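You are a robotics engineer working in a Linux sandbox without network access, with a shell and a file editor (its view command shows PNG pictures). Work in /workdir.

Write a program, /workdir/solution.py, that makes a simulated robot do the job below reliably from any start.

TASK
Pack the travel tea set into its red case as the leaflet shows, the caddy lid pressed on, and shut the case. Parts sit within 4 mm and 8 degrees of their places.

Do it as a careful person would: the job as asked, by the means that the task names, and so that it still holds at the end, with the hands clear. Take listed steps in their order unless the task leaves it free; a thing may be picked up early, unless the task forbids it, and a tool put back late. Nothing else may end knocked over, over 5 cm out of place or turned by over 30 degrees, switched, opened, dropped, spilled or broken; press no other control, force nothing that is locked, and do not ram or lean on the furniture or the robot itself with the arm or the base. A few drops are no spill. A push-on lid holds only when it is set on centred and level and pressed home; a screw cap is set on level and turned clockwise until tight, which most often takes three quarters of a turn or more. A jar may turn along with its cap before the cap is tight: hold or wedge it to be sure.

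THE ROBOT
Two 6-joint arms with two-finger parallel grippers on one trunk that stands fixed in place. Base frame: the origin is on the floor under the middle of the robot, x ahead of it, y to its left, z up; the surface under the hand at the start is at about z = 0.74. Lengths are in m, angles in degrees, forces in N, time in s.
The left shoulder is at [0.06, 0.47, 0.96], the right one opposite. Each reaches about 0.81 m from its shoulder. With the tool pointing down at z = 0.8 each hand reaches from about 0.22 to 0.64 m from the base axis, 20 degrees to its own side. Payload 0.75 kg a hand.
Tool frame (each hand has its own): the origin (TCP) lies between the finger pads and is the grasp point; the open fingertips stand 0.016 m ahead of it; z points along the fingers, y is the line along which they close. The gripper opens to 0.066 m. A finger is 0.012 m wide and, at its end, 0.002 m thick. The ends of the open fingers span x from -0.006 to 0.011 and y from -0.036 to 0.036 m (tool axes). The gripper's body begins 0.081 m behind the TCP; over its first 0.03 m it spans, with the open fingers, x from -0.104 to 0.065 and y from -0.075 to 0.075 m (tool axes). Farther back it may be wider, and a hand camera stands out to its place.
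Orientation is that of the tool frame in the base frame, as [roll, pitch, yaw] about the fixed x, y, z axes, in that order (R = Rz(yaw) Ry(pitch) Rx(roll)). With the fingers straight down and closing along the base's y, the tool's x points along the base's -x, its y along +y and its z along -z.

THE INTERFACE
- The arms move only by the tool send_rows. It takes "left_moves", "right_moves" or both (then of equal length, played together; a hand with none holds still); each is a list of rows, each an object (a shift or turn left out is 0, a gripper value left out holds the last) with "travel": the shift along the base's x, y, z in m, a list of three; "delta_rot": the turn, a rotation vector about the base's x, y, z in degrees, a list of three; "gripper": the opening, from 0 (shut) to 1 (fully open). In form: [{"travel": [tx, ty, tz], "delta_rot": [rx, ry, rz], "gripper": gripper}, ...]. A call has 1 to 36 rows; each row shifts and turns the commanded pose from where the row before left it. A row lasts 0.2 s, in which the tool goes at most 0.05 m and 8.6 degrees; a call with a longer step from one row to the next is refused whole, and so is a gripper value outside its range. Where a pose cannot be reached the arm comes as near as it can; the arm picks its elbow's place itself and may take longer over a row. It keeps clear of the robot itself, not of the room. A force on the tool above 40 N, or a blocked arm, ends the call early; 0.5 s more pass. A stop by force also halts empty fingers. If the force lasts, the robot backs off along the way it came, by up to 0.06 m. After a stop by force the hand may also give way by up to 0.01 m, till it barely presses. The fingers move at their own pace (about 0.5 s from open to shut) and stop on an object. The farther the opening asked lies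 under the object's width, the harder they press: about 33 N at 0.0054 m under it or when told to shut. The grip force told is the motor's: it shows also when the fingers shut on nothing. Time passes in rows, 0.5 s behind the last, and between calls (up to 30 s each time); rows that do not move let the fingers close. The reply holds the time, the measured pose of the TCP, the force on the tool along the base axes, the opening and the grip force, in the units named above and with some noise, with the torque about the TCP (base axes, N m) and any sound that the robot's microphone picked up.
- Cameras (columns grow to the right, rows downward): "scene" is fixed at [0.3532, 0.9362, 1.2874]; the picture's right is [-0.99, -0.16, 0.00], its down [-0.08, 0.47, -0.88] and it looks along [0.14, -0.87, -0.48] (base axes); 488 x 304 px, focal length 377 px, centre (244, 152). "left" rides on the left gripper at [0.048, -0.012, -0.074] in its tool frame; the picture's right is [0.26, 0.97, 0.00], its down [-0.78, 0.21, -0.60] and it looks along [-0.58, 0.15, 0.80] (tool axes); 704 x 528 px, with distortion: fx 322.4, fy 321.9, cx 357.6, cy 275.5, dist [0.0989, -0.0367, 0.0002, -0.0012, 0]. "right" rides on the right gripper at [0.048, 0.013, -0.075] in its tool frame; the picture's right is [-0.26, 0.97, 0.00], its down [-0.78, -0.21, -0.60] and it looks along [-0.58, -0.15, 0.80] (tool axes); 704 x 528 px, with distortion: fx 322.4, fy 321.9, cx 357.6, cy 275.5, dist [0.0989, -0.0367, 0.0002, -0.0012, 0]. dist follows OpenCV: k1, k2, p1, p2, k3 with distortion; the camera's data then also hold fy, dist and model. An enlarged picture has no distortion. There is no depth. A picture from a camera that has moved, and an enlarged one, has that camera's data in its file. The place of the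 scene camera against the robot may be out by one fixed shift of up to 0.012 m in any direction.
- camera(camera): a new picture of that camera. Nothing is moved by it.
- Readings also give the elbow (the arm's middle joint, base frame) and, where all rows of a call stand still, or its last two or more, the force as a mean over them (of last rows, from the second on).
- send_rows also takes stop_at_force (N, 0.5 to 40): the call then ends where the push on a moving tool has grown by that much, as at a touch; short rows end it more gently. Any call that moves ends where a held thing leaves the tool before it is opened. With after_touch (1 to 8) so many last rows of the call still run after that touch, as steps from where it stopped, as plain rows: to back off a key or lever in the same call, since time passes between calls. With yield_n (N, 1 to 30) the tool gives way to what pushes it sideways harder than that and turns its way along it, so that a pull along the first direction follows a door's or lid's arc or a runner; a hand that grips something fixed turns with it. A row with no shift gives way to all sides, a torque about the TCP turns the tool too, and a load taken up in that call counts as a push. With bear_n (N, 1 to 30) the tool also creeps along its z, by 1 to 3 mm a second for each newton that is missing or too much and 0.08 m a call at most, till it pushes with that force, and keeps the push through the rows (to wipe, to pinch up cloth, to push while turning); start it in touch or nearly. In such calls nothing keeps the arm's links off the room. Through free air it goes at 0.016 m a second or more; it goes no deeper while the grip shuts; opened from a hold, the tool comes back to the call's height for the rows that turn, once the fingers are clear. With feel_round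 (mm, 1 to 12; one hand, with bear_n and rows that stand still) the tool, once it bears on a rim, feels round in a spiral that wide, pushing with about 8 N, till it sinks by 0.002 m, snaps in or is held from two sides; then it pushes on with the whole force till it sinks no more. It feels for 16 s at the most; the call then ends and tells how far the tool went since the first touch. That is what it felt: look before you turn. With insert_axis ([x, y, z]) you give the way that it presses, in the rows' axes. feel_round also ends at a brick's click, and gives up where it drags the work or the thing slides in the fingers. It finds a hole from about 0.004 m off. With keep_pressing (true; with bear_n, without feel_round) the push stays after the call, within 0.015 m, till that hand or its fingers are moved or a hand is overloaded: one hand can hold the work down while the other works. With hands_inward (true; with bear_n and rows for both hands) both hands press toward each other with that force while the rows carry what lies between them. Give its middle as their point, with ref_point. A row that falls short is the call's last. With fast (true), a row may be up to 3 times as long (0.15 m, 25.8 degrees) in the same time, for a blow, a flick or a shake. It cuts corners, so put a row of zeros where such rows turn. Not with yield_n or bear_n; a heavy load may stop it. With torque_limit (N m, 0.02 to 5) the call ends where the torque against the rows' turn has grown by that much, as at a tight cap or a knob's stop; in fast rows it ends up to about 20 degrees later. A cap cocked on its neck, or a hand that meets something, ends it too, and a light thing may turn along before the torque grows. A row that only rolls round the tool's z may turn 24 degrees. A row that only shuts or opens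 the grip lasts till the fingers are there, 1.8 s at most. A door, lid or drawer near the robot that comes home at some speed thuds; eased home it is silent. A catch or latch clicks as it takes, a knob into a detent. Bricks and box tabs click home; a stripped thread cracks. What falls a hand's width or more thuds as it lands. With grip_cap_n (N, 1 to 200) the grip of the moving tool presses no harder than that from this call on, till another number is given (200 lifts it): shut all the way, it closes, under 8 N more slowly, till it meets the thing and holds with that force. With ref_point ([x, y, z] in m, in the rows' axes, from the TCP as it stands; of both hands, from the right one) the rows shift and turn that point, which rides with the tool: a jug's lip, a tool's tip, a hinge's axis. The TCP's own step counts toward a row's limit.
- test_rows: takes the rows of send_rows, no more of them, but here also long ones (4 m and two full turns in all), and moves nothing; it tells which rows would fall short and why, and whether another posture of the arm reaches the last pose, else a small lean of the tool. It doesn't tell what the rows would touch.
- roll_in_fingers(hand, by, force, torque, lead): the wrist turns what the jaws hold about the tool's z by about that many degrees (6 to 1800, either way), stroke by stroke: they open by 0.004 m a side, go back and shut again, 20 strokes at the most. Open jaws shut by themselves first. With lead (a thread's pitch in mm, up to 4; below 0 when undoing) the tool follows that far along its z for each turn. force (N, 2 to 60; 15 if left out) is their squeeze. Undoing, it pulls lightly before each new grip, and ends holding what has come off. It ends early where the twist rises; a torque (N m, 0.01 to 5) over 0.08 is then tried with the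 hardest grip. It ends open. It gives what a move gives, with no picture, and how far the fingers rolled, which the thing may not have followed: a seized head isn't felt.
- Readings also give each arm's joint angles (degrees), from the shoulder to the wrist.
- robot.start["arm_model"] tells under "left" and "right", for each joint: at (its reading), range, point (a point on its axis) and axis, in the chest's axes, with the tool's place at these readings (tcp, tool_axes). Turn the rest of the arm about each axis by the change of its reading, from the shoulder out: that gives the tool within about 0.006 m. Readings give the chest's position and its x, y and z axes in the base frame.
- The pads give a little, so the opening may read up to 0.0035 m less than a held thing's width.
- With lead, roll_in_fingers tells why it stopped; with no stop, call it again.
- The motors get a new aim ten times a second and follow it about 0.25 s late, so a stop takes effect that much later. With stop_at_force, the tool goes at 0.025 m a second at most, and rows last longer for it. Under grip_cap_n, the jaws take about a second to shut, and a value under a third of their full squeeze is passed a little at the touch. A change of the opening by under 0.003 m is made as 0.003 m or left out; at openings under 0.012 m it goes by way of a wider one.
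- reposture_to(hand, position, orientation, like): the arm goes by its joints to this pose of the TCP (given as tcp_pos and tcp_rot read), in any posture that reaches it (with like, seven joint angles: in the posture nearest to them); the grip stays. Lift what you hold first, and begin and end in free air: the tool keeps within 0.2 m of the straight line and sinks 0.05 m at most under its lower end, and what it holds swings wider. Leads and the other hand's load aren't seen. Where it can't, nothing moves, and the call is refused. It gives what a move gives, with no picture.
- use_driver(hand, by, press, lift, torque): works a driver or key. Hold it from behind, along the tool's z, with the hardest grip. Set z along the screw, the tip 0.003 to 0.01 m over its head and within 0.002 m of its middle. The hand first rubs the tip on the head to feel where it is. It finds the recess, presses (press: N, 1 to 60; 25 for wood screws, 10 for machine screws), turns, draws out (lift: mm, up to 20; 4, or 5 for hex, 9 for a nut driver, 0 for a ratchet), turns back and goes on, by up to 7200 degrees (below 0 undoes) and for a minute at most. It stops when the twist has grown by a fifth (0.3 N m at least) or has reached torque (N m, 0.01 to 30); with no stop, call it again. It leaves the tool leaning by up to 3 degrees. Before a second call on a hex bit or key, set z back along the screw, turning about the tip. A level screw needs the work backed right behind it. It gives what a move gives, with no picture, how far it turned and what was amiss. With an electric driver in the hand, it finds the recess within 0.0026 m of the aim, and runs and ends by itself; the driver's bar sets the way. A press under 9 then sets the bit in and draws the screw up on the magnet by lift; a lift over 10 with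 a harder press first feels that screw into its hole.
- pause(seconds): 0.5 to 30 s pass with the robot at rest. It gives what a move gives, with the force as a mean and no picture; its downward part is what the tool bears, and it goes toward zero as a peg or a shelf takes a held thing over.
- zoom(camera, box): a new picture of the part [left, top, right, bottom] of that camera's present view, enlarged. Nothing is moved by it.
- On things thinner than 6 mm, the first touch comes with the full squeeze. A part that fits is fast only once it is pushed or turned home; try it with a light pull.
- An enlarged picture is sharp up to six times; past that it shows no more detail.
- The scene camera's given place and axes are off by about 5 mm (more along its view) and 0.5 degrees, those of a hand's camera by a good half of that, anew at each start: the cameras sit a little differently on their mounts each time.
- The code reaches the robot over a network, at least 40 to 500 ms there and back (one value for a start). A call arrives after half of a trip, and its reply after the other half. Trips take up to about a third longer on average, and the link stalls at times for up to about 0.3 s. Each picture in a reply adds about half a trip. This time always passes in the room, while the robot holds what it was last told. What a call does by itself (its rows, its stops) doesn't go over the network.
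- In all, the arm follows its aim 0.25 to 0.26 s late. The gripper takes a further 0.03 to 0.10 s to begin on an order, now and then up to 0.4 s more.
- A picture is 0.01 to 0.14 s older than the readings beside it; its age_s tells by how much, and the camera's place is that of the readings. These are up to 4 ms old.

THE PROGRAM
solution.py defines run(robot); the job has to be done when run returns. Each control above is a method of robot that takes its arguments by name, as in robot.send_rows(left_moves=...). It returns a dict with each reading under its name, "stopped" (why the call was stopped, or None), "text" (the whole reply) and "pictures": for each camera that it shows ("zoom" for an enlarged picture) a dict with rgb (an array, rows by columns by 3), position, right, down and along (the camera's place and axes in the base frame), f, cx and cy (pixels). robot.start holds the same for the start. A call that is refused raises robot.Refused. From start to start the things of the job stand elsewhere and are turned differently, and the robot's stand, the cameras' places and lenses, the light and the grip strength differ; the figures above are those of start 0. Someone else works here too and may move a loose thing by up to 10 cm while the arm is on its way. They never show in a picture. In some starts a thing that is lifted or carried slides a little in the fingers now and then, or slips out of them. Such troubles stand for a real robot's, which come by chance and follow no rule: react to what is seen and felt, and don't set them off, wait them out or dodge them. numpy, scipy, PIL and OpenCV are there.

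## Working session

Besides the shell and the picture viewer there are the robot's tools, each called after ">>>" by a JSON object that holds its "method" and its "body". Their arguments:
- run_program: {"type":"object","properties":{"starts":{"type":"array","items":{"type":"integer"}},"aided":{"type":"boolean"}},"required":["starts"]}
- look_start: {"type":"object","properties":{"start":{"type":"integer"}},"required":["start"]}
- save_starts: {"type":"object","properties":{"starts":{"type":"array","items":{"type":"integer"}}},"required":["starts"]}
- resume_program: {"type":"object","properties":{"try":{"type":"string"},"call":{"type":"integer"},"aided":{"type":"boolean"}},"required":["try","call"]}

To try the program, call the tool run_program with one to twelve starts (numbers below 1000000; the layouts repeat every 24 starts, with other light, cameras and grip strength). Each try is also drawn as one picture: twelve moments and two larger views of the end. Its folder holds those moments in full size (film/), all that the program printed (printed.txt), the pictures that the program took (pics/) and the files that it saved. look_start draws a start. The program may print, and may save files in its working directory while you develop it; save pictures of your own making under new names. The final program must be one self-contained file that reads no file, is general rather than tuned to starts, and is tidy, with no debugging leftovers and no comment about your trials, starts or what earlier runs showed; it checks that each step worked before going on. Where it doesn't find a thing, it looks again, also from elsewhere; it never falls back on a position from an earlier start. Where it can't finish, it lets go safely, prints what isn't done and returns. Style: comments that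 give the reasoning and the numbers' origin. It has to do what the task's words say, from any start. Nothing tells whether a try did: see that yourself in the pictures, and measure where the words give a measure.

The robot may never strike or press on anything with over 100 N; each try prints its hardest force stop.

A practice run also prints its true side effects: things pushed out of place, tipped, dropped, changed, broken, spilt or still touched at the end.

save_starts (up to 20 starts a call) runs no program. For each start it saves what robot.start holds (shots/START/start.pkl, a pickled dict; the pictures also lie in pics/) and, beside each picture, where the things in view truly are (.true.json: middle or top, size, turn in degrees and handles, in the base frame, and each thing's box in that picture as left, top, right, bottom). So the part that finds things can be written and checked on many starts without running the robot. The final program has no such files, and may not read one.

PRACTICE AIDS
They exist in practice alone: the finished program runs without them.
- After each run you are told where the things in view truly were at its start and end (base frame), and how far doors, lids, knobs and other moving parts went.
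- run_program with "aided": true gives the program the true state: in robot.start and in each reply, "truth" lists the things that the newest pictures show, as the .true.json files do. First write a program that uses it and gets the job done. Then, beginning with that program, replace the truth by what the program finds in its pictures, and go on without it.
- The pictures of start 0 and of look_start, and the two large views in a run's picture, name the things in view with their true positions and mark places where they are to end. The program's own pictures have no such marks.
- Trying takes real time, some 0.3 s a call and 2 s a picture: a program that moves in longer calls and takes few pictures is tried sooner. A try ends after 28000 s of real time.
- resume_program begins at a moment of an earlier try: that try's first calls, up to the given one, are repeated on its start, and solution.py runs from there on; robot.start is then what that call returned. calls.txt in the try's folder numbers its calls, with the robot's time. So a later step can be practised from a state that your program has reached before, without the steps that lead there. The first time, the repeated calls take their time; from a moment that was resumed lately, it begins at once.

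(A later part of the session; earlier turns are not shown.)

```bash
cd /workdir && cat src/90_packing.py
```

```text
# ---------------------------------------------------------------- packing

FIRM = 34                                   # N: push fits and catches take up to 25, the joints' friction some more


class Packer(Watcher):
    """Does the job, looking before and after each step."""

    unsure = False                          # whether there has been trouble since things were last seen
    under_way = False                       # whether a slide of the case has been begun and not ended

    # -- taking and leaving

    def reach_down(self, arm, tool):
        """Lowers the open fingers round what they are to grip."""
        left = arm.creep(PAD, carry(tool, PAD[None])[0], 7 * MM, 20 * MM)
        arm.relax()
        if left > 3 * MM:
            raise Trouble('something is in the way of the fingers')

    def take(self, arm, part, grip):
        arm.width = width_in(part, grip)
        self.travel(arm, backed_off(part, part.pose @ grip), opening_for(arm.width))
        view = View(arm)
        self.see_part([view], part)
        self.review(view, but=part)
        arm.settle(clear_of(part, part.pose @ grip), 3 * MM)
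        self.reach_down(arm, part.pose @ grip)
        self.see_part([View(arm)], part)
        arm.set_fingers(arm.width - 10 * MM)            # far enough under its width for the full squeeze
        note('opening', arm.opening / MM, 'width', part.width / MM)  #DEV
        arm.held, arm.hold = part, inverse(arm.tool) @ part.pose
        arm.hold[1, 3] -= carry(arm.hold @ grip, PAD[None])[0, 1]       # the fingers centre it
        arm.hold = inverse(settled(part, inverse(arm.hold)[None])[0])
        arm.settle(shifted(arm.tool, (HOVER + part.depth * bool(self.supports(part, part.pose))) * UP), 6 * MM)
        self.check_grip(arm, grip)

    def check_grip(self, arm, grip):
        """Looks at a part just lifted, and sets it back if it has slid so far that it would swing or fall."""
        part, stood = arm.held, arm.held.pose
        if not self.see_held(View(arm)) and part.kind == 'tongs':
            self.roll_over(arm)
            raise self.lose(part)
        meant, found = (carry(tool, PAD[None])[0, 2] for tool in (grip, inverse(arm.hold)))
        # A part that holds is seen within 5 mm of its grip; tilted fingertips span about as much in height.
        if found > max(meant + 5 * MM, part.height - 5 * MM):
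            arm.touch_down(arm.hold[:3, 3], stood[:3, 3])
            self.let_go(arm)
            part.pose = stood
            raise Trouble(f'the {part.name} has slid to the fingertips')

    def carry_over(self, arm, pose, height):
        """Brings the held part above a pose. Returns the turn, if any, that it is best set down with."""
        strain, turns = self.strain(arm, arm.held, pose, inverse(arm.hold)[None], spare=0)
        if not np.isfinite(strain[0]):
            raise Trouble(f'the {arm.held.name} cannot be set down as it is held')
        self.travel(arm, shifted(pose @ turns[0] @ inverse(arm.hold), height * UP))
        return turns[0]

    def let_go(self, arm):
        """Opens the fingers and lifts them off. Returns a view from there."""
        part = arm.held
        arm.relax()
        part.pose, arm.held = arm.tool @ arm.hold, None
        arm.set_fingers(opening_for(arm.width))
        gripping = arm.tool
        arm.settle(clear_of(part, gripping), 5 * MM)
        arm.glide(backed_off(part, gripping))
        return View(arm)

    def set_aside(self, arm, pose):
        part = arm.held
        pose = pose @ self.carry_over(arm, pose, HOVER)
        view = View(arm)
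        self.see_held(view)
        self.review(view)
        arm.settle(shifted(pose @ inverse(arm.hold), HOVER / 2 * UP), 3 * MM)
        arm.touch_down(arm.hold[:3, 3], pose[:3, 3])
        note('aside', ((arm.tool @ arm.hold)[:3, 3] - pose[:3, 3]) / MM)  #DEV
        view = self.let_go(arm)
        part.pose = upright((*part.pose[:2, 3], TABLE), yaw_of(part.pose))
        self.see_part([view], part)

    def put_down(self, arm):
        """Sets the held part on the table, at a place from which it can be taken afresh."""
        seating = self.seating(arm.held)
        for onward in (seating, np.zeros(seating.shape)):       # in a grip that will seat it, or else in any
            pose = self.stopover(arm.held, arm, inverse(arm.hold)[None], np.zeros(1), onward)[2]
            if pose is not None:
                return self.set_aside(arm, pose)
        raise Trouble(f'there is no place to put the {arm.held.name} down')

    def stand_up(self, arm):
        """Sets the toppled part in the fingers on its foot, and looks which way round it then stands."""
        arm.hold = arm.hold @ arm.held.rest
        part = arm.held = self.exchange(arm.held, arm.held.standing)
        part.seen_at(arm.tool @ arm.hold)
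        self.put_down(arm)
        self.lose(part)
        self.find_lost()

    def roll_over(self, arm):
        """For tongs that have fallen on their side: sets them down on one edge, to tip onto the next face.

        Their section is square, so they tip at 45 degrees; at 55 the gripper's body would touch the table.
        """
        part, middle = arm.held, arm.held.height / 2 * UP
        holds = arm.hold @ frame(middle, turn('x', np.array([-50, 50]) * DEG)) @ frame(-np.sqrt(2) * middle)
        _, k, pose = self.stopover(part, arm, inverse(holds), np.zeros(2), np.zeros((2, len(grips_for(part)[0]))))
        if pose is None:
            raise Trouble(f'there is no place to turn the {part.name} over')
        arm.hold = holds[k]
        self.carry_over(arm, pose, HOVER)
        self.review(View(arm))
        arm.settle(shifted(pose @ inverse(arm.hold), HOVER / 2 * UP), 3 * MM)
        arm.touch_down(arm.hold[:3, 3], pose[:3, 3])
        arm.relax()
        part.pose, arm.held = pose, None
        arm.set_fingers(arm.width + 4 * MM)
        arm.glide(arm.tool @ frame((0, 0, -0.05)))      # straight up, the lower finger would tip them back

    # -- seating

    def take_aim(self, arm):
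        """One picture of the held part and its seat: most errors are the same for both, and drop out."""
        view, part = View(arm), arm.held
        if not self.see_held(view):
            raise Trouble(f'the {part.name} cannot be made out in the fingers')
        self.see_case(view)
        if part.below is not None:
            fit = self.fit_home([view], part.below, 2 * MM)
            if fit.hits > 25 and fit.share > 0.5:
                # It is off its own seat by no more than its play. The rest is an error in the case's place.
                off = (fit.pose - part.below.seat(self.case))[:3, 3]
                self.put_case(shifted(self.case, off * (1 - part.below.play / max(norm(off), part.below.play))))
                part.below.pose = fit.pose

    def insert(self, arm, seat, beyond):
        """Lowers the held part into a seat, or else lifts it off again. Tells whether it is well inside."""
        part = arm.held
        # A bar's length is hard to judge. So the end by the camera goes in first, a little short, and
        # slides up to the slot's end, aiming that far beyond it; the slot's sides then guide the rest.
        ahead = np.array([part.is_bar * np.sign(arm.hold[0, 0]), 0, 0])
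        first = arm.hold @ frame(part.radius * ahead)
        entry = seat @ frame((part.radius - 3.5 * MM) * ahead, turn('y', 4 * DEG * ahead[0]))
        inside, onward = entry[:3, 3] + (part.depth - 3 * MM) * UP, seat[:3, :3] @ ahead
        # Only a little way up: should the stopper have caught after all, the caddy stays in its hole.
        above = shifted(entry @ inverse(first), (part.depth + 8 * MM) * UP)
        arm.settle(above, 3 * MM)
        arm.creep(first[:3, 3], inside + 5.5 * MM * UP, 3 * MM, 20 * MM)
        if arm.creep(first[:3, 3], inside, 1.5 * MM, 7 * MM) < 1.5 * MM:
            if part.is_bar:
                arm.creep(first[:3, 3], inside + (4.5 * MM + beyond) * onward, 2 * MM, 7 * MM, onward)
            gripped = carry(inverse(arm.hold), PAD[None]) * np.abs(ahead)
            left = arm.creep(carry(arm.hold, gripped)[0], carry(seat, gripped + beyond * ahead)[0],
                             3 * MM, (3 if part.is_tight else 9) * MM)
            if part.is_tight or left < 0.6 * part.depth:    # what is tight goes no deeper by itself
                return True
        arm.glide(above)
        return False

    def work_in(self, arm, spin):
        """Aims and inserts until the held part is in its seat. Tells whether it got there."""
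        part = arm.held
        for attempt in range(5 if part.is_bar else 10):     # each miss swings a bar further in the fingers
            self.take_aim(arm)
            # If it keeps landing on the rim, the aim itself may be off: it is then varied, along a spiral.
            varied = turn('z', 2.4 * attempt) @ (0.15 * MM * max(attempt - 1, 0), 0, 0)
            seat = shifted(part.seat(self.case) @ spin, varied)
            tools = shifted(seat @ inverse(arm.hold), np.outer((0, part.depth + 8 * MM), UP))
            note('  leeway', arm.leeway(tools).min() / DEG)  #DEV
            if arm.leeway(tools).min() < -8 * DEG:          # it has swung so far that the hand can't follow
                break
            if self.insert(arm, seat, (1 + 0.7 * attempt) * MM):
                return True
        return False

    def seat(self, arm):
        part = arm.held
        spin = self.carry_over(arm, part.seat(self.case), part.depth + HOVER)
        if not self.work_in(arm, spin):
            self.put_down(arm)
            raise Trouble(f'the {part.name} does not go into its seat')
        view = self.let_go(arm)
        self.see_case(view)
        part.pose = part.seat(self.case) @ spin
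        if not part.period:
            self.see_part([view], part)
        if part.period or not (part.is_tight or self.sits_well(part)):
            self.see_from_above(part, view)

    def misfit(self, part):
        """How far a part is off its seat, as a share of the 4 mm allowed, or of 6 of the 8 degrees."""
        off = inverse(part.seat(self.case)) @ part.pose
        aside = carry(off, part.height / 2 * UP[None])[0, :2]
        proud = np.max(part.corners(off)[:, 2]) - np.max(part.corners(np.eye(4))[:, 2])
        twist = wrap(yaw_of(off), part.period) if part.period else 0
        return max(norm([*aside, proud]) / (4 * MM), norm([tilt_of(off), twist, part.roll]) / (6 * DEG))

    def sits_well(self, part):
        return part.is_home or (not part.snaps and self.misfit(part) < 1)

    def press(self, places, without):
        """Presses on one of the places with shut fingers, harder and harder until something snaps in.

        Returns how far above the place the fingertips were in the end.
        """
        arm, tool, tip = self.plan_push(places, without)
        place = carry(tool, tip[None])[0]
        self.travel(arm, shifted(tool, HOVER * UP), 0)
        arm.settle(shifted(tool, HOVER / 2 * UP), 3 * MM)
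        arm.touch_down(tip, place)
        touching, height = arm.joints, (arm.place_of(tip) - place)[2]
        for push in np.arange(6, FIRM + 1, 4):
            if self.heard_catch():
                break
            try:
                arm.bear_down(touching, push)
            except Trouble:
                if push < 30:
                    raise
                break                       # with the friction that it reads, the robot's own limit is reached
            height = (arm.place_of(tip) - place)[2]
            note('  push', push, arm.force, (arm.place_of(tip) - place) / MM)  #DEV
        arm.relax()
        arm.glide(shifted(tool, HOVER * UP))
        arm.set_fingers(0.03)               # so that the camera sees between them
        return height

    def heard_catch(self):
        return any(sound in arm.heard for arm in self.arms for sound in ('snap', 'click'))

    def listen_afresh(self):
        for arm in self.arms:
            arm.heard = ''

    def press_home(self, part):
        top = carry(part.pose, part.height * UP[None])
        proud = top[0, 2] + self.press(top, [part]) - part.seat(self.case)[2, 3] - part.height
        part.is_home = self.heard_catch()
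        view = View(self.busy)
        self.see_case(view)
        self.see_part([view], part)
        if not part.snaps:                  # on the caddy's rim, the stopper would be felt 7 mm proud
            part.is_home = abs(proud) < 3 * MM and self.misfit(part) < 1.6
        note('pressed', proud / MM, self.misfit(part))  #DEV

    def bring(self, part, arm, grip, stopover):
        note('plan', part.name, arm.side, **self.noted)  #DEV
        try:
            self.take(arm, part, grip)
            self.listen_afresh()
            if stopover is not None:
                self.set_aside(arm, stopover)
            elif isinstance(part, Toppled):
                self.stand_up(arm)
            else:
                self.seat(arm)
        except Trouble:
            part.failed.append((arm, grip))
            raise

    def move(self, part, keep_off=None):
        """Brings a part to its seat or a step nearer to it; with keep_off, out of the way of these solids."""
        for _ in range(4):
            try:
                plan = self.plan(part, keep_off)
            except Trouble:
                if keep_off or self.can_pack(part):
                    self.bring(*self.plan_clearing(part, keep_off))
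                else:
                    self.place_case()
            else:
                return self.bring(part, *plan)
        raise Trouble(f'the {part.name} stays hemmed in')

    def uncover(self, part):
        """Sets aside what sits on a part that has to be packed anew."""
        for other in self.parts[::-1]:
            if part in self.supports(other, other.pose):
                other.packed = False
                self.move(other, case_solids(self.case))

    def pack(self, part):
        presses = 0
        for _ in range(6):
            if self.sits_well(part) and (presses or part.is_home or not part.is_tight):
                part.pose = upright((*part.pose[:2, 3], part.seat(self.case)[2, 3]), yaw_of(part.pose))
                part.packed = True
                return
            if part.is_tight and self.misfit(part) < 2.8 and presses < 3:
                self.press_home(part)
                presses += 1
            else:
                self.uncover(part)
                self.move(part)
                presses = 0
        raise Trouble(f'the {part.name} does not come to sit in its place')

    def sort_cups(self):
        """The cups are alike, so each is to go to the hole on its own side."""
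        cups = [part for part in self.loose_parts() if part.kind == 'cup']
        poses = sorted((cup.pose for cup in cups), key=lambda pose: (inverse(self.case) @ pose)[0, 3])
        for cup, pose in zip(cups, poses):
            cup.pose = pose

    def inspect(self):
        """Looks for packed parts that are out of place, by what shows: the top of each stack, and the spouts."""
        packed = [part for part in self.parts if part.packed]
        if not packed:
            return
        tops = {part.stack: part for part in packed}.values()
        points = np.concatenate([carry(part.pose, part.outline[::12, 0]) for part in tops])
        views = self.anchored(self.scan(self.nearest_first(points.mean(0))[0], points, 3, (0.18, 0.3)))
        if not views:
            raise Trouble('the packed case cannot be seen')
        for part in packed:
            if part in tops:
                self.see_part(views, part)
            if part.spout is not None:
                seen = [self.hide(view, part.spout, part.pose, [part]).trace(part.spout, part.pose)[2]
                        for view in views]
                if np.sum(seen) > len(part.spout) / 2:
                    part.pose = turned_to_spout(views, part, part.pose)
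            if part in tops or part.spout is not None:
                part.packed = self.sits_well(part)
            note('inspected', part.name, self.misfit(part), part.packed)  #DEV

    def pack_all(self):
        """Packs the parts in their order. The case is looked over after any trouble, and at the end."""
        for _ in range(2 * len(self.parts)):
            unpacked = [part.standing for part in self.parts if not part.packed]
            if not unpacked:
                return
            troubles = self.insist(self.pack, unpacked[0])
            if troubles or len(unpacked) == 1:
                self.insist(self.inspect)
        raise Trouble('the parts do not stay in their places')

    # -- the case

    def stroke(self, path):
        """Pinches the foam and slides the case some way along a path. Returns the rest of the path."""
        arm, grip, width, steps = self.plan_stroke(path)
        self.travel(arm, shifted(self.case @ grip, 0.04 * UP), opening_for(width))
        view = View(arm)
        self.see_case(view)
        self.review(view)
        arm.settle(shifted(self.case @ grip, 0.02 * UP), 3 * MM)
        self.reach_down(arm, self.case @ grip)
        arm.set_fingers(width - 10 * MM)
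        note('pinch', arm.opening / MM, width / MM)  #DEV
        hold, trim = inverse(arm.tool) @ self.case, arm.trim
        try:
            for case in path[:steps]:
                arm.follow(shifted(case @ inverse(hold), MM * UP), pace=0.3)
                # The trim makes up for the case's drag, but must not build up against the table.
                arm.trim = trim + 0.8 * (arm.trim - trim)
                note('  slid', as_six(inverse(case) @ arm.tool @ hold) / ([MM] * 3 + [DEG] * 3), arm.force, arm.opening / MM)  #DEV
        finally:
            arm.trim, case = trim, arm.tool @ hold
            self.put_case(upright((*case[:2, 3], FOAM_TOP), yaw_of(case)))
        arm.relax()
        arm.set_fingers(opening_for(width))
        arm.settle(shifted(arm.tool, 0.04 * UP), 6 * MM)
        self.find_case_again()
        return path[steps:]

    def place_case(self):
        """Slides the case to where the hands can work in it, unless they can as it stands."""
        for _ in range(3):
            if not self.under_way and self.is_workable():
                return
            self.under_way = False
            goal, swing, parts = self.plan_case()
            path = self.slide_to(goal, swing)
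            # What the tray and the open lid sweep over, with 2 cm to spare.
            swept = [Solid.between(case, (-0.18, -0.135, -0.03), (0.18, 0.23, 0.03)) for case in path[::-3]]
            for part in parts:
                self.move(part, swept + case_solids(goal))
            self.under_way = True
            while len(path):
                path = self.stroke(path)
            self.under_way = False

    def lower_lid(self):
        """Leads the lid down by its handle, held so lightly that the bar turns in the fingers."""
        cost, arm, rows = self.plan_lid()
        if not np.isfinite(cost):
            raise Trouble('neither hand can reach the handle')
        note('lid', arm.side, cost, rows[::4].ravel() / DEG)  #DEV
        tools = np.concatenate([self.handle_grips(row[0], row[None, 1:]) for row in rows])
        back = frame((0, 0, -0.03))
        self.travel(arm, tools[0] @ back, 24 * MM)
        arm.settle(tools[0], 2 * MM)
        arm.send([arm.aim] * 6, 0, grip_cap_n=8)
        for tool, angle in zip(tools[1:], rows[1:, 0]):
            if not 3 * MM < arm.opening < 15 * MM:          # the bar is 10 mm thick, and the pads give
                raise Trouble('the handle is not in the fingers')
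            arm.follow(tool, pace=0.3 if angle > 10 * DEG else 0.1, free=False)
            self.lid_angle = angle
            note('  lid', angle / DEG, (arm.place_of(PAD) - carry(tool, PAD[None])[0]) / MM, arm.force, arm.opening / MM)  #DEV
        arm.relax()
        arm.set_fingers(20 * MM, grip_cap_n=200)
        arm.glide(arm.tool @ back)

    def shut(self):
        if self.lid_angle > 4 * DEG:
            self.listen_afresh()
            self.lower_lid()
        near_front = grid(span(60, 30) * MM, (-85 * MM,), (HINGE[2] + LID_DEPTH,))
        height = self.press(carry(self.case, near_front), ['lid'])
        note('shut', self.heard_catch(), height / MM)  #DEV
        if not self.heard_catch() and height > 3 * MM:
            raise Trouble('the lid does not go down')

    # -- going on after trouble

    def withdraw(self, arm):
        """Frees the hand from whatever it was at: straight up, or back along the fingers if there is more room."""
        arm.relax()
        if arm.held:
            with contextlib.suppress(Trouble):
                self.feel_held(arm)
        if not arm.held and arm.squeeze > 3:
            arm.set_fingers(opening_for(arm.opening), grip_cap_n=200)
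        steps = grid((0,), (0,), np.arange(0.01, 0.051, 0.01))
        ways = [shifted(arm.tool, steps), arm.tool @ frame(-steps)][:1 if arm.held else 2]
        ways = [way[np.minimum.accumulate(arm.leeway(way)) > -3 * DEG] for way in ways]
        solids = self.solids([arm.held, 'lost'])
        rooms = [min(arm.clearance(way, solids, arm.opening).min(), 2 * MM) if len(way) else -1 for way in ways]
        if max(rooms) > -1:
            arm.follow(ways[np.argmax(rooms)])

    def regroup(self):
        """After trouble nothing is taken for granted: the hand is freed, and the things are seen afresh."""
        self.withdraw(self.busy)
        if self.lid_angle < LID_OPEN:
            self.see_lid()
        else:
            self.find_case_again()
        self.find_lost()
        for arm in self.arms:
            if arm.held:
                self.put_down(arm)
        for _ in range(6):
            toppled = [part for part in self.parts if isinstance(part, Toppled)]
            if not toppled:
                return
            self.move(toppled[0])
        raise Trouble(f'the {toppled[0].name} does not come to stand')

    def insist(self, step, *things):
        """Tries a step until it works. Returns how often there was trouble."""
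        for attempt in range(7):
            try:
                if self.unsure:
                    self.regroup()
                self.unsure = False
                mark(' '.join([step.__name__] + [thing.name for thing in things]) + "'" * attempt)  #DEV
                step(*things)
                return attempt
            except Trouble as trouble:
                print('Trouble:', trouble)
                self.unsure = True
        raise Trouble('no way on was found')

    def do_job(self):
        self.calibrate()
        self.survey()
        with contextlib.suppress(Trouble):  # it is tried again when a part can't be packed otherwise
            self.insist(self.place_case)
        self.sort_cups()
        self.pack_all()
        self.insist(self.shut)

    def clear_hands(self):
        for arm in sorted(self.arms, key=lambda arm: arm is not self.busy):
            try:
                if arm.held:
                    self.put_down(arm)
                self.park(arm)
            except Trouble as trouble:
                print(f'The {arm.side} hand stays where it is:', trouble)


def run(robot):
    packer = Packer(robot)
    try:
        packer.do_job()
        print('The tea set is packed and the case is shut.')
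    except Trouble as trouble:
        unpacked = [part.name for part in packer.parts if not part.packed]
        print(f'Not done, as {trouble}. The case is not shut. Not packed:', ', '.join(unpacked) or 'nothing')
        with contextlib.suppress(Trouble):
            packer.withdraw(packer.busy)
    packer.clear_hands()
```

```bash
cd /workdir && cat src/30_arm.py src/80_watching.py
```

```text
# ---------------------------------------------------------------- the arms
# Link lengths follow from arm_model. The six angles here are: the waist's heading, the upper
# arm's pitch below level, the elbow's bend, the forearm's roll, the wrist's bend and its roll.

UPPER_ARM, FOREARM, WRIST_TO_TCP = 0.3058, 0.3000, 0.1997
FOOT_TO_SHOULDER = 0.127
TOOL_IN_WRIST = np.array([[0.0, 0, 1], [0, 1, 0], [-1, 0, 0]])
DOWN = np.diag([-1.0, 1, -1])
TIP = 16 * MM                               # the fingertips stand this far ahead of the TCP
PAD = np.array([3.9 * MM, 0, TIP])          # the middle between their edges, which are what grips
FULL_OPEN = 66 * MM
STIFFNESS = np.array([45, 260, 220, 80, 37, 10])    # N m per radian: the forces read, over the command's lead
MOST_FRICTION = 27                          # N: the most that is read in free air
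MOST_TRIM = np.array([1.5, 1.7, 3, 1.5, 2, 1.5]) * DEG     # more would press on an obstacle with over 20 N

# The joints' ranges in those angles, less some room for corrections. The elbow and the wrist
# also stay off straight, where a small move of the tool needs a large one of the joints.
JOINT_LOW = np.array([-150, -150, 18, -120, 16, -168]) * DEG
JOINT_HIGH = np.array([150, -9.7, 150, 120, 122, 168]) * DEG

# What calibration finds for an arm, with the spread expected of it: the joints' zeros,
# the shift and tilt of the arm's foot, the shift and turn of the camera on its mount.
ERROR_SPREAD = np.r_[np.array([1.5, 0.7, 0.7, 3, 2, 3]) * DEG,
                     1.5 * MM, 1.5 * MM, 0.5 * MM, 0.4 * DEG, 0.4 * DEG, 0.01 * DEG,
                     [3.5 * MM] * 3, [0.3 * DEG] * 3]


def lags(joints):
    """How far the command leads the joints: to carry the arm, and for friction whichever way they move.

    At the shoulder both grow with the wrist's distance. The figures are means over many moves.
    """
    reach = UPPER_ARM * np.cos(joints[1]) + FOREARM * np.cos(joints[1] + joints[2])
    return np.array([0, -2.4 * reach, -0.7, 0, 0.25, 0]) * DEG, np.array([0.1, 1.7 * reach, 0.35, 0.15, 0.1, 0]) * DEG


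def tool_rotation(heading, tilt=0.0, lean=0.0):
    """Fingers down, swung toward the heading by tilt (about their closing line), then sideways by lean."""
    return turn('z', heading) @ turn('x', lean) @ turn('y', -np.asarray(tilt)) @ DOWN


def finger_corners(opening, side, levels):
    """Corners of one finger's cross-sections, at the given distances behind its tip."""
    levels = np.asarray(levels) * MM
    steps = np.array([0, 56, 66, 74, 90]) * MM

    def taper(*values):
        return np.interp(levels, steps, values) * MM

    xs = taper(-1.2, -21.3, -24, -24, -20), taper(8.9, 27.3, 31, 28, 20)
    ys = taper(0, 5.3, 5.3, 5.3, 5.3), taper(2.5, 24, 26, 26, 26)
    return np.concatenate([np.c_[x, side * (opening / 2 + y), TIP - levels] for x in xs for y in ys])


def hand_balls(opening):
    """The hand as balls (x, y, z, radius) in the tool's frame, measured in side views."""
    balls = []
    for side in (-1, 1):
        corners = finger_corners(opening, side, (0, 9, 19, 30, 43, 56, 70)).reshape(4, -1, 3)
        points = np.concatenate([*corners, (corners[1] + corners[3]) / 2])
        balls.append(np.c_[points, np.zeros(len(points))])
    rail = grid((-16, 12), span(63, 21), (-87,), (18,))
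    housing = grid((-90, -66, -42), (-7, 7), (-118,), (22,))
    others = np.array([(55, 13, -84, 14), (55, -13, -84, 14), (36, 0, -88, 16),
                       (-6, 0, -125, 34), (0, 0, -157, 34), (0, 0, -195, 30)])
    return np.concatenate(balls + [rail * MM, housing * MM, others * MM])


class Arm:
    """One arm: its calibrated geometry, and moves that allow for the joints' friction."""

    def __init__(self, robot, side):
        self.robot, self.side = robot, side
        self.outward = 1 if side == 'left' else -1
        start = robot.start
        self.shoulder = np.add(start['arm_model'][side]['point'][1], start['chest position'])
        self.errors = np.zeros(len(ERROR_SPREAD))
        self.read(start)
        self.mount = inverse(self.tool) @ camera_pose(start['pictures'][side])
        self.lens = Lens(start['pictures'][side])
        self.white = np.zeros(3)            # the logarithms of the foam's colour in this camera
        self.trim = np.zeros(6)             # what the command's lead was last seen to lack
        self.aim = self.resting(self.joints)    # the commanded pose, as joint angles
        self.held = None                    # the part in the fingers,
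        self.hold = None                    # its pose in the tool's frame,
        self.width = 0.0                    # and its width where it is held
        self.heard = ''                     # the sounds during its moves

    # -- geometry; errors = 0 gives the poses that the robot reads and is commanded in

    def root(self, errors):
        foot = frame(self.shoulder - FOOT_TO_SHOULDER * UP)
        return foot @ small_move(errors[6:12]) @ frame(FOOT_TO_SHOULDER * UP)

    def links(self, joints, errors):
        """Poses of the forearm, at the elbow, and of the tool."""
        q = np.moveaxis(joints + errors[:6], -1, 0)
        upper = turn('z', q[0]) @ turn('y', q[1])
        forearm = self.root(errors) @ frame(UPPER_ARM * upper[..., 0], upper @ turn('y', q[2]))
        wrist = turn('x', q[3]) @ turn('y', q[4]) @ turn('x', q[5]) @ TOOL_IN_WRIST
        return forearm, forearm @ frame([FOREARM, 0, 0] + WRIST_TO_TCP * wrist[..., 2], wrist)

    def joints_for(self, tool, errors=None):
        """Joint angles, elbow up, for tool poses. Out of reach, the elbow comes out straight."""
        errors = self.errors if errors is None else errors
        tool = inverse(self.root(errors)) @ tool
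        x, y, z = np.moveaxis(tool[..., :3, 3] - WRIST_TO_TCP * tool[..., :3, 2], -1, 0)
        far = np.clip(np.sqrt(x * x + y * y + z * z), 0.05, UPPER_ARM + FOREARM - 1e-6)
        waist = np.arctan2(y, x)
        pitch = -np.arctan2(z, np.hypot(x, y)) - np.arccos(
            (UPPER_ARM ** 2 + far ** 2 - FOREARM ** 2) / (2 * UPPER_ARM * far))
        elbow = np.arccos((far ** 2 - UPPER_ARM ** 2 - FOREARM ** 2) / (2 * UPPER_ARM * FOREARM))
        w = turn('y', -pitch - elbow) @ turn('z', -waist) @ tool[..., :3, :3] @ TOOL_IN_WRIST.T
        return np.stack([waist, pitch, elbow, np.arctan2(w[..., 1, 0], -w[..., 2, 0]),
                         np.arccos(np.clip(w[..., 0, 0], -1, 1)),
                         np.arctan2(w[..., 0, 1], w[..., 0, 2])], -1) - errors[:6]

    def leeway(self, tools):
        """How far the tightest joint stays from its limit; below zero a pose is out of reach."""
        joints = self.joints_for(tools)
        return np.minimum(joints - JOINT_LOW, JOINT_HIGH - joints).min(-1)

    def eye_at(self, joints, errors):
        """The camera's pose: x to the picture's right, y down, z along the view."""
        mount = frame(errors[12:15]) @ self.mount @ small_move(np.r_[0, 0, 0, errors[15:18]])
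        return self.links(joints, errors)[1] @ mount

    @property
    def tool(self):
        return self.links(self.joints, self.errors)[1]

    @property
    def eye(self):
        return self.eye_at(self.joints, self.errors)

    def clearance(self, tools, solids, opening, loaded=False):
        """For each tool pose, the least gap to the solids from hand and forearm, and if loaded from what is held."""
        balls = hand_balls(opening)
        if loaded and self.held:
            load = self.held.corners(np.eye(4))
            if self.held.is_bar:            # a small part would fit between its ends
                load = np.r_[load, load * (0.4, 1, 1)]
            balls = np.r_[balls, np.c_[carry(self.hold, load), np.zeros(len(load))]]
        along = grid(np.linspace(0, FOREARM, 11), (0,), (0,))
        forearm = self.links(self.joints_for(tools), self.errors)[0]
        points = np.concatenate([carry(tools, balls[:, :3]), carry(forearm, along)], 1)
        radii = np.r_[balls[:, 3], np.full(len(along), 28 * MM)]
        gaps = np.full(points.shape[:2], 0.05)      # more room than this is of no interest
        sizes = np.broadcast_to(radii, gaps.shape)
        for solid in solids:
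            corners = solid.corners()
            near = np.all((points > corners.min(0) - 0.085) & (points < corners.max(0) + 0.085), -1)
            gaps[near] = np.minimum(gaps[near], solid.distance(points[near]) - sizes[near])
        # Only fingers and load may come down to the table.
        body = radii > 0
        return np.minimum(gaps.min(1), (points[:, body, 2] - radii[body]).min(1) - TABLE)

    # -- motion

    def read(self, reply):
        rotation = Rotation.from_euler('xyz', reply[self.side + '_tcp_rot'], degrees=True).as_matrix()
        self.joints = self.joints_for(frame(reply[self.side + '_tcp_pos'], rotation), 0 * self.errors)
        self.opening = reply[self.side + '_opening']
        self.squeeze = reply[self.side + '_finger_force']
        self.force = np.array(reply[self.side + '_force'])

    def resting(self, joints):
        """The command under which the joints stay at these angles."""
        return joints + lags(joints)[0] + self.trim

    def send(self, aims, opening=None, pace=1.0, **options):
        """Commands the joint angles in turn."""
        poses = self.links(np.array([self.aim, *aims]), 0 * self.errors)[1]
        rows = []
        for before, after in zip(poses, poses[1:]):
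            travel = after[:3, 3] - before[:3, 3]
            swing = Rotation.from_matrix(after[:3, :3] @ before[:3, :3].T).as_rotvec(degrees=True)
            count = int(max(norm(travel) / 0.049, norm(swing) / 8.5) / pace) + 1   # a row's limits
            rows += [{'travel': (travel / count).tolist(), 'delta_rot': (swing / count).tolist()}
                     for _ in range(count)]
        if opening is not None:
            rows[0]['gripper'] = float(np.clip(opening / FULL_OPEN, 0, 1))
        for first in range(0, len(rows), 36):
            try:
                reply = self.robot.send_rows(**{self.side + '_moves': rows[first:first + 36]}, **options)
            except self.robot.Refused as refusal:
                raise Trouble(f'the {self.side} arm refused a move: {refusal}') from None
            self.read(reply)
            self.heard += ''.join(line for line in reply['text'].splitlines() if line.startswith('heard'))
            if reply['stopped'] or 'out of reach' in reply['text']:
                # A stop makes the measured pose the command, and the arm has sagged some way since.
                self.trim = np.zeros(6)
                self.aim = self.joints + (0.5 if reply['stopped'] else 1) * lags(self.joints)[0]
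                raise Trouble(f'the {self.side} arm: {reply["stopped"] or "fell short"}')
        self.aim = np.array(aims[-1])

    def drive(self, path, opening=None, pace=1.0, free=True, **options):
        """Takes the joints through a list of angles; free says that the move ends out of touch.

        Each joint is commanded ahead by its friction's lag. That lead is taken back at the end,
        or the joint would creep on for seconds.
        """
        last, way, aims = self.joints, np.zeros(6), []
        for joints in path:
            moves = np.abs(joints - last) > 0.02 * DEG
            way, last = np.where(moves, np.sign(joints - last), way), np.where(moves, joints, last)
            aims.append(self.resting(joints) + way * lags(joints)[1])
        self.send(aims + [aims[-1], aims[-1], self.resting(path[-1])], opening, pace, **options)
        if free:
            self.trim = np.clip(self.trim + np.clip(path[-1] - self.joints, -DEG, DEG), -MOST_TRIM, MOST_TRIM)

    def reckon(self):
        """Rows are relative, so the commanded pose is only reckoned. A trim that lasts shows the error in that."""
        self.aim, self.trim = self.aim - 0.3 * self.trim, 0.7 * self.trim

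    def follow(self, tools, opening=None, pace=1.0, free=True, **options):
        self.drive(self.joints_for(np.reshape(tools, (-1, 4, 4))), opening, pace, free, **options)

    def glide(self, tool, step=8 * MM, free=True, **options):
        """Moves in a straight line, by one step in 0.2 s."""
        self.follow(straight(self.tool, tool, step), free=free, **options)

    def place_of(self, point):
        return carry(self.tool, np.array([point]))[0]

    def settle(self, tool, tolerance):
        """Glides to a pose, and on till the fingertips are there."""
        for _ in range(4):
            self.glide(tool)
            if norm(self.place_of(PAD) - carry(tool, PAD[None])[0]) < tolerance:
                break
        if _ > 1: note('settle', _, (self.place_of(PAD) - carry(tool, PAD[None])[0]) / MM)  #DEV

    def nudge(self, by):
        """Shifts the command itself."""
        exact = 0 * self.errors
        self.send([self.joints_for(shifted(self.links(self.aim, exact)[1], by), exact)])

    def creep(self, point, goal, step, slack, way=-UP):
        """Takes a point of the tool's frame down to the goal, or along another way, steering it after each step.

        Going one way only, the joints follow to within 1 mm. It ends early once the command has
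        gone on by slack without the tool, or the force read is more than friction can explain.
        Returns how far there is still to go.
        """
        behind = 0.0
        for _ in range(40):
            off = goal - self.place_of(point)
            left = off @ way
            TRACE.append(off)  #DEV
            if left < 0.4 * MM or behind > slack or (behind and norm(self.force) > MOST_FRICTION):
                break
            onward = min(step, 0.5 * MM + 0.7 * left)
            self.nudge(onward * way + np.clip(0.6 * (off - left * way), -MM, MM))
            gone = left - (goal - self.place_of(point)) @ way
            # Lowering reads as about 4 N. Well below that, a step has only begun to take up the friction.
            is_stuck = gone < 0.5 * onward and self.force @ way < -2
            behind = behind + onward - gone if is_stuck else 0.0
        trace()  #DEV
        return left

    def touch_down(self, point, goal):
        """Lowers a point of the tool's frame until it bears on something at about the goal."""
        self.creep(point, goal + 2 * MM * UP, 4 * MM, 16 * MM)
        self.creep(point, goal - 3 * MM * UP, 1.5 * MM, 2 * MM)

    def bear_down(self, joints, force):
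        """Commands so far past these joint angles that the fingertips push straight down with that force."""
        tools = self.links(joints + np.r_[np.zeros((1, 6)), 1e-4 * np.eye(6)], self.errors)[1]
        heights = carry(tools, PAD[None])[:, 0, 2]
        self.send([self.resting(joints) + force * (heights[0] - heights[1:]) / 1e-4 / STIFFNESS])

    def relax(self):
        """Takes back whatever the arm presses with."""
        self.send([self.resting(self.joints)])

    def set_fingers(self, opening, **options):
        self.send([self.aim, self.aim], opening, **options)


# ---------------------------------------------------------------- seeing things again
< truncated lines 283-285 >
...s slide, fall or are moved by someone else."""

    def hide(self, view, outline, pose, without):
        """Masks whatever stands between the camera and an outline."""
        points = carry(pose, outline[:, 0]) + 3 * MM * UP       # clear of what it stands on
        return view.mask([solid for solid in self.solids(without + ['lost'])
                          if solid.hides(view.eye[:3, 3], points).any()])

    def nearest_first(self, place):
        """The arms, first the one that more easily looks at a place."""
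        return sorted(self.arms, key=lambda arm: norm(place - arm.shoulder) - 0.15 * (arm is self.busy))

    # -- the case

    def fit_case(self, view):
        self.hide(view, FOAM_OUTLINE, self.case, ['tray'])
        return Fit([view], FOAM_OUTLINE, self.case, [3 * MM, 3 * MM, 0.5 * MM, 0.1 * DEG, 0.1 * DEG, DEG],
                   (12, 8, 5, 3, 2), signed=True)

    def see_case(self, view):
        """Finds the foam as this camera sees it from here, if it shows at all."""
        fit = self.fit_case(view)
        shown('case', view, FOAM_OUTLINE, fit, as_six(inverse(self.case) @ fit.pose))  #DEV
        if fit.seen >= 20:
            if fit.share < 0.4:
                raise Trouble('the case is not where it was')
            self.put_case(fit.pose)

    def anchored(self, views):
        """Copies of the views, each with its camera's pose made to agree with the foam that it shows."""
        views = [copy.copy(view) for view in views]
        for view in views:
            fit = self.fit_case(view)
            if fit.hits > 30 and fit.share > 0.5:
                view.eye = self.case @ inverse(fit.pose) @ view.eye
        return views

    def find_case_again(self):
        """Looks at the whole case from some way off, for where it stands and how far its lid is open."""
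        for arm in self.nearest_first(self.case[:3, 3]) * 3:
            for view in self.scan(arm, carry(self.case, FOAM_OUTLINE[::4, 0]), 1, (0.25, 0.45)):
                fits = [self.fit_case(view)]
                for guess in search_case(view.mask([]))[:4] if fits[0].share < 0.7 else []:
                    with self.supposing(case=upright((*guess.pose[:2, 3], FOAM_TOP), yaw_of(guess.pose))):
                        fits.append(self.fit_case(view))
                fit = max(fits, key=lambda fit: fit.hits)
                shown('case', view, FOAM_OUTLINE, fit, as_six(inverse(self.case) @ fit.pose))  #DEV
                if fit.hits > 30 and fit.share > 0.55:
                    return self.put_case(fit.pose)
        raise Trouble('the case cannot be made out')

    def see_lid(self):
        """Finds how far the lid is open."""
        outline, angles = lid_outline(), np.arange(0, LID_OPEN + DEG, DEG)
        points = carry(lid_pose(self.case, self.lid_angle), outline[::5, 0]) + 0.02 * UP
        views = [view.mask([]) for view in self.scan(self.busy, points, 2, (0.25, 0.45))]
        if not views:
            raise Trouble('the lid cannot be seen')
        lid = inverse(self.case) @ ranked(views, outline, lid_pose(self.case, angles), 3)[0]
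        self.lid_angle = tilt_of(lid)
        note('lid at', self.lid_angle / DEG)  #DEV

    # -- the parts

    def exchange(self, part, other):
        """From now on knows a part in its other form, standing or toppled."""
        self.parts[self.parts.index(part)] = other
        return other

    def lose(self, part):
        """Notes that a part is not where it was. Returns the trouble that this is."""
        place, part = np.r_[part.pose[:2, 3], TABLE], self.exchange(part, part.standing)
        part.lost_at, part.pose, part.packed = place, None, False
        return Trouble(f'the {part.name} is not where it was')

    def feel_held(self, arm):
        """The pads give by up to 3.5 mm; fingers that have shut twice as far are empty."""
        part = arm.held
        part.pose = arm.tool @ arm.hold
        if arm.opening < max(arm.width - 7 * MM, 0.5 * MM):
            arm.held = None
            raise self.lose(part)

    def see_held(self, view):
        """Finds how the part lies in the fingers, where it may have slid or swung. Tells whether it could."""
        arm, part = view.arm, view.arm.held
        self.feel_held(arm)
        pad = view.tool @ frame(PAD)
        in_pad = frame(-PAD) @ arm.hold
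        eye = (inverse(part.pose) @ view.eye)[:3, 3]
        outline = moved(np.concatenate([part.edges(), *part.flanks(eye)]), in_pad)
        spread = [2 * MM] * 3 + [2 * DEG, 5 * DEG, 2 * DEG]
        fits = [Fit([view.mask([])], outline, pad, spread)]         # mostly it lies as it did
        for reach in (1, 3):
            moves = small_move(grid(span(3 * reach, 1) * MM, (0,), span(4 * reach, 1) * MM,
                                    (0,), span(9 * reach, 1.5) * DEG, (0,)))
            fits.append(locate([view], outline, pad @ moves, 2, spread))
            if fits[-1].share > 0.6:
                break
        fit = max(fits, key=lambda fit: fit.hits)
        shown('held', view, outline, fit, as_six(inverse(pad) @ fit.pose))  #DEV
        # A bar shows three quarters of its outline or more, and still about half if the wrong face is up.
        is_seen = fit.share > (0.63 if part.is_bar else 0.35)
        if is_seen:
            part.pose = fit.pose @ in_pad
            arm.hold = inverse(view.tool) @ part.pose
        return is_seen

    def fit_home(self, views, part, within):
        """Fits a part as sitting right down in its seat, up to that far from where it is thought to be."""
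        outline, shifts = part.edges(sunk=True), span(within, MM)
        home = upright((*part.pose[:2, 3], part.seat(self.case)[2, 3]), yaw_of(part.pose))
        for view in views:
            self.hide(view, outline, home, [part] + self.supports(part, home))
        fit = locate(views, outline, home @ frame(grid(shifts, shifts, (0,))), 1.5,
                     [within, within, 0.1 * MM, 0.1 * DEG, 0.1 * DEG, 3 * DEG])
        shown(part.name, views[0], outline, fit, as_six(inverse(part.seat(self.case)) @ fit.pose))  #DEV
        return fit

    def fit_seated(self, views, part):
        """Fits a part at its seat: as being home, unless it clearly stands proud or askew."""
        home, outline = self.fit_home(views, part, 4 * MM), part.edges(sunk=True)
        if not part.is_bar and norm((part.pose - part.seat(self.case))[:2, 3]) > 8 * MM:    # more than any play
            return fit_askew(views, part, outline, part.pose)
        if home.share < 0.8:
            guess = part.pose if tilt_of(part.pose) > 5 * DEG else shifted(home.pose, 4 * MM * UP)
            askew = fit_askew(views, part, outline, guess)
            if askew.hits > max(1.2 * home.hits, 20) and askew.share > 0.55 and askew.pose[2, 3] > home.pose[2, 3] - MM:
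                shown(part.name, views[0], outline, askew, as_six(inverse(part.seat(self.case)) @ askew.pose))  #DEV
                return askew
        return home

    def see_part(self, views, part):
        """Finds a part near where it was."""
        if self.at_seat(part, part.pose):
            fit = self.fit_seated(views, part)
        else:
            # What it lies on or in would mask all of it.
            beneath = ['tray'] + [other for other in self.parts if other.packed]
            without = [part] + beneath * bool(self.supports(part, part.pose))
            fit = fit_standing([self.hide(view, part.outline, part.pose, without) for view in views],
                               part, part.pose, afresh=False)
            shown(part.name, views[0], part.edges(), fit, as_six(inverse(part.pose) @ fit.pose))  #DEV
        on_side = part.kind == 'tongs' and fit.share < 0.5
        if on_side:                         # then the gap between their arms doesn't show
            fit = fit_askew(views, part, part.outline[np.abs(part.outline[:, 0, 1]) > 7 * MM], fit.pose)
            shown(part.name, views[0], part.outline[np.abs(part.outline[:, 0, 1]) > 7 * MM], fit, as_six(inverse(part.pose) @ fit.pose))  #DEV
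        # A part that is there bears out over half of its outline, the wood's grain about a third.
        if fit.share < 0.45 + 0.2 * on_side or off_colour(views, part, fit.pose) > 0.28:
            note('hue', off_colour(views, part, fit.pose))  #DEV
            raise self.lose(part)
        part.seen_at(fit.pose)
        part.roll += on_side * np.pi / 2

    def see_from_above(self, part, close_view):
        """A second look at a seated part, from where all of it shows and a spout stands out from the foam."""
        views = self.anchored(self.scan(self.busy, carry(part.pose, part.edges(sunk=True)[::4, 0]), 2, (0.14, 0.22)))
        self.see_part(views + [close_view], part)
        if views and part.spout is not None:
            part.pose = turned_to_spout(views, part, part.pose)
        note('above', part.name, self.misfit(part), wrap(yaw_of(part.pose) - yaw_of(self.case)) / DEG, yaw_of(part.pose) / DEG, [t['yaw'] for t in truth_of(part.name)])  #DEV

    def review(self, view, but=None):
        """Checks the loose parts that a view shows well, since any of them may have been moved."""
        for part in self.loose_parts():
            ray = view.eye[:3, 3] - part.pose[:3, 3] - part.height * UP
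            if part is not but and norm(ray) < 0.3 and ray[2] > 0.4 * norm(ray):
                if self.hide(view, part.outline, part.pose, [part]).trace(part.outline, part.pose)[2].mean() > 0.4:
                    self.see_part([view], part)

    def see_fallen_in(self, views, part):
        """Finds a part that has fallen into its own seat, any way round."""
        part.pose = part.seat(self.case)
        self.see_part(views, part)
        if part.spout is not None:
            part.pose = turned_to_spout(views, part, part.pose)
        if part.is_bar:                     # it hardly shows if a bar is wedged on an edge, so it is taken to be
            part.roll = np.pi / 4

    def see_toppled(self, views, part, chart):
        """Looks for a part as lying on its side. Tells whether it does."""
        fits = [fit for floor in (TABLE, FOAM_TOP)
                for fit in search_toppled(views, part.toppled, chart, floor, self.solids(['lost']))]
        fit = max(fits, key=lambda fit: fit.hits * fit.share, default=None)
        if fit: note('toppled', part.name, fit.hits, fit.share, fit.pose[:3, 3] / MM, yaw_of(fit.pose) / DEG)  #DEV
        found = fit is not None and fit.hits > 100 and fit.share > 0.55
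        if found:
            self.exchange(part, part.toppled).seen_at(fit.pose)
        return found

    def relief(self, chart):
        """For each cell of a chart, the height of what a falling part would land on."""
        places = np.dstack([chart.places, np.zeros(chart.places.shape[:2])])
        x, y, _ = np.moveaxis(carry(inverse(self.case), places), -1, 0)
        # The open lid's lower wall makes a shelf behind the tray.
        on_case = (np.abs(x) < CASE_HALF[0]) & (y > -CASE_HALF[1]) & (y < CASE_HALF[1] + LID_DEPTH)
        heights = np.where(on_case, FOAM_TOP, TABLE)
        for hole in HOLES.values():
            heights[np.hypot(x - hole[0], y - hole[1]) < hole[2]] -= HOLE_DEPTH
        for part in self.parts:
            for solid in [] if part.pose is None else part.solids():
                places[..., 2] = solid.pose[2, 3]
                covered = (solid.distance(places) < 0) & (norm(chart.places - solid.pose[:2, 3]) >= part.bore)
                heights[covered] = np.maximum(heights[covered], solid.corners()[:, 2].max())
        return heights.astype(np.float32)

    def see_lodged(self, views, part):
        """Finds a part that leans in an empty hole or has come to rest on other things, if it has."""
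        taken = [other.stack for other in self.parts if other.packed]
        fits = [search_lodged(views, part, self.case @ frame((x, y, 0)), radius)
                for name, (x, y, radius) in HOLES.items() if part.toppled and name not in taken]
        # The foam's edges and the packed parts can bear out about half of the outline, but have other hues.
        fits = [fit for fit in fits
                if fit.share > 0.6 and tilt_of(fit.pose) > 12 * DEG and off_colour(views, part, fit.pose) < 0.15]
        chart, views = Chart(part.lost_at - 0.16, part.lost_at + 0.16, MM), [view.mask([]) for view in views]
        fit = search_resting(views, part, chart, self.relief(chart))
        note('resting', part.name, fit.hits, fit.share, tilt_of(fit.pose) / DEG, (inverse(part.seat(self.case)) @ fit.pose)[:3, 3] / MM, off_colour(views, part, fit.pose))  #DEV
        is_another = any(other.kind == part.kind and norm(other.pose[:3, 3] - fit.pose[:3, 3]) < 0.01
                         for other in self.parts if other.pose is not None)
        just_stands = tilt_of(fit.pose) < 12 * DEG and not self.supports(part, fit.pose)
        if fit.share > 0.55 and off_colour(views, part, fit.pose) < 0.15 and not (is_another or just_stands):
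            fits.append(fit)
        fits = [fit for fit in fits if fit.hits > 100]
        if fits:
            pose = max(fits, key=lambda fit: fit.hits).pose
            part.seen_at(pose if part.spout is None else turned_to_spout(views, part, pose))
            note('lodged', part.name, tilt_of(pose) / DEG)  #DEV

    def find_lost(self):
        """Looks for the parts that have gone, round about where they were and then ever further."""
        for radius in (0.14, 0.14, 0.3, 0.3, 1.0):
            lost = [part for part in self.parts if part.pose is None]
            if not lost:
                return
            middle = lost[0].lost_at
            points = middle + grid(span(radius, 0.02), span(radius, 0.02), (0.03,))
            points = points[(norm(points - middle) < radius) & (self.table.distance(points) < 0)]
            arms = self.nearest_first(middle)[:1 if radius < 0.2 else 2]
            views = [view for arm in arms for view in self.scan(arm, points, 3 if radius < 1 else 7, (0.2, 0.4))]
            if views:
                chart = Chart(points.min(0) - 0.08, points.max(0) + 0.08, 1.5 * MM)
                for part in lost:           # it may be in its seat after all, or have fallen over
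                    if norm((part.seat(self.case)[:3, 3] - part.lost_at)[:2]) < 0.03:
                        with contextlib.suppress(Trouble):
                            self.see_fallen_in(self.anchored(views), part)
                    if part.pose is None and not (part.is_bar or part.toppled and self.see_toppled(views, part, chart)):
                        self.see_lodged(self.anchored(views), part)
                # What has slipped from the fingers may also stand in a hole, on the foam or on the bars.
                self.identify(views, chart, (TABLE, FOAM_TOP - 16 * MM, FOAM_TOP - 8 * MM, FOAM_TOP, FOAM_TOP + 9 * MM))
        for part in self.parts:
            if part.pose is None:
                raise Trouble(f'the {part.name} is nowhere to be seen')
```

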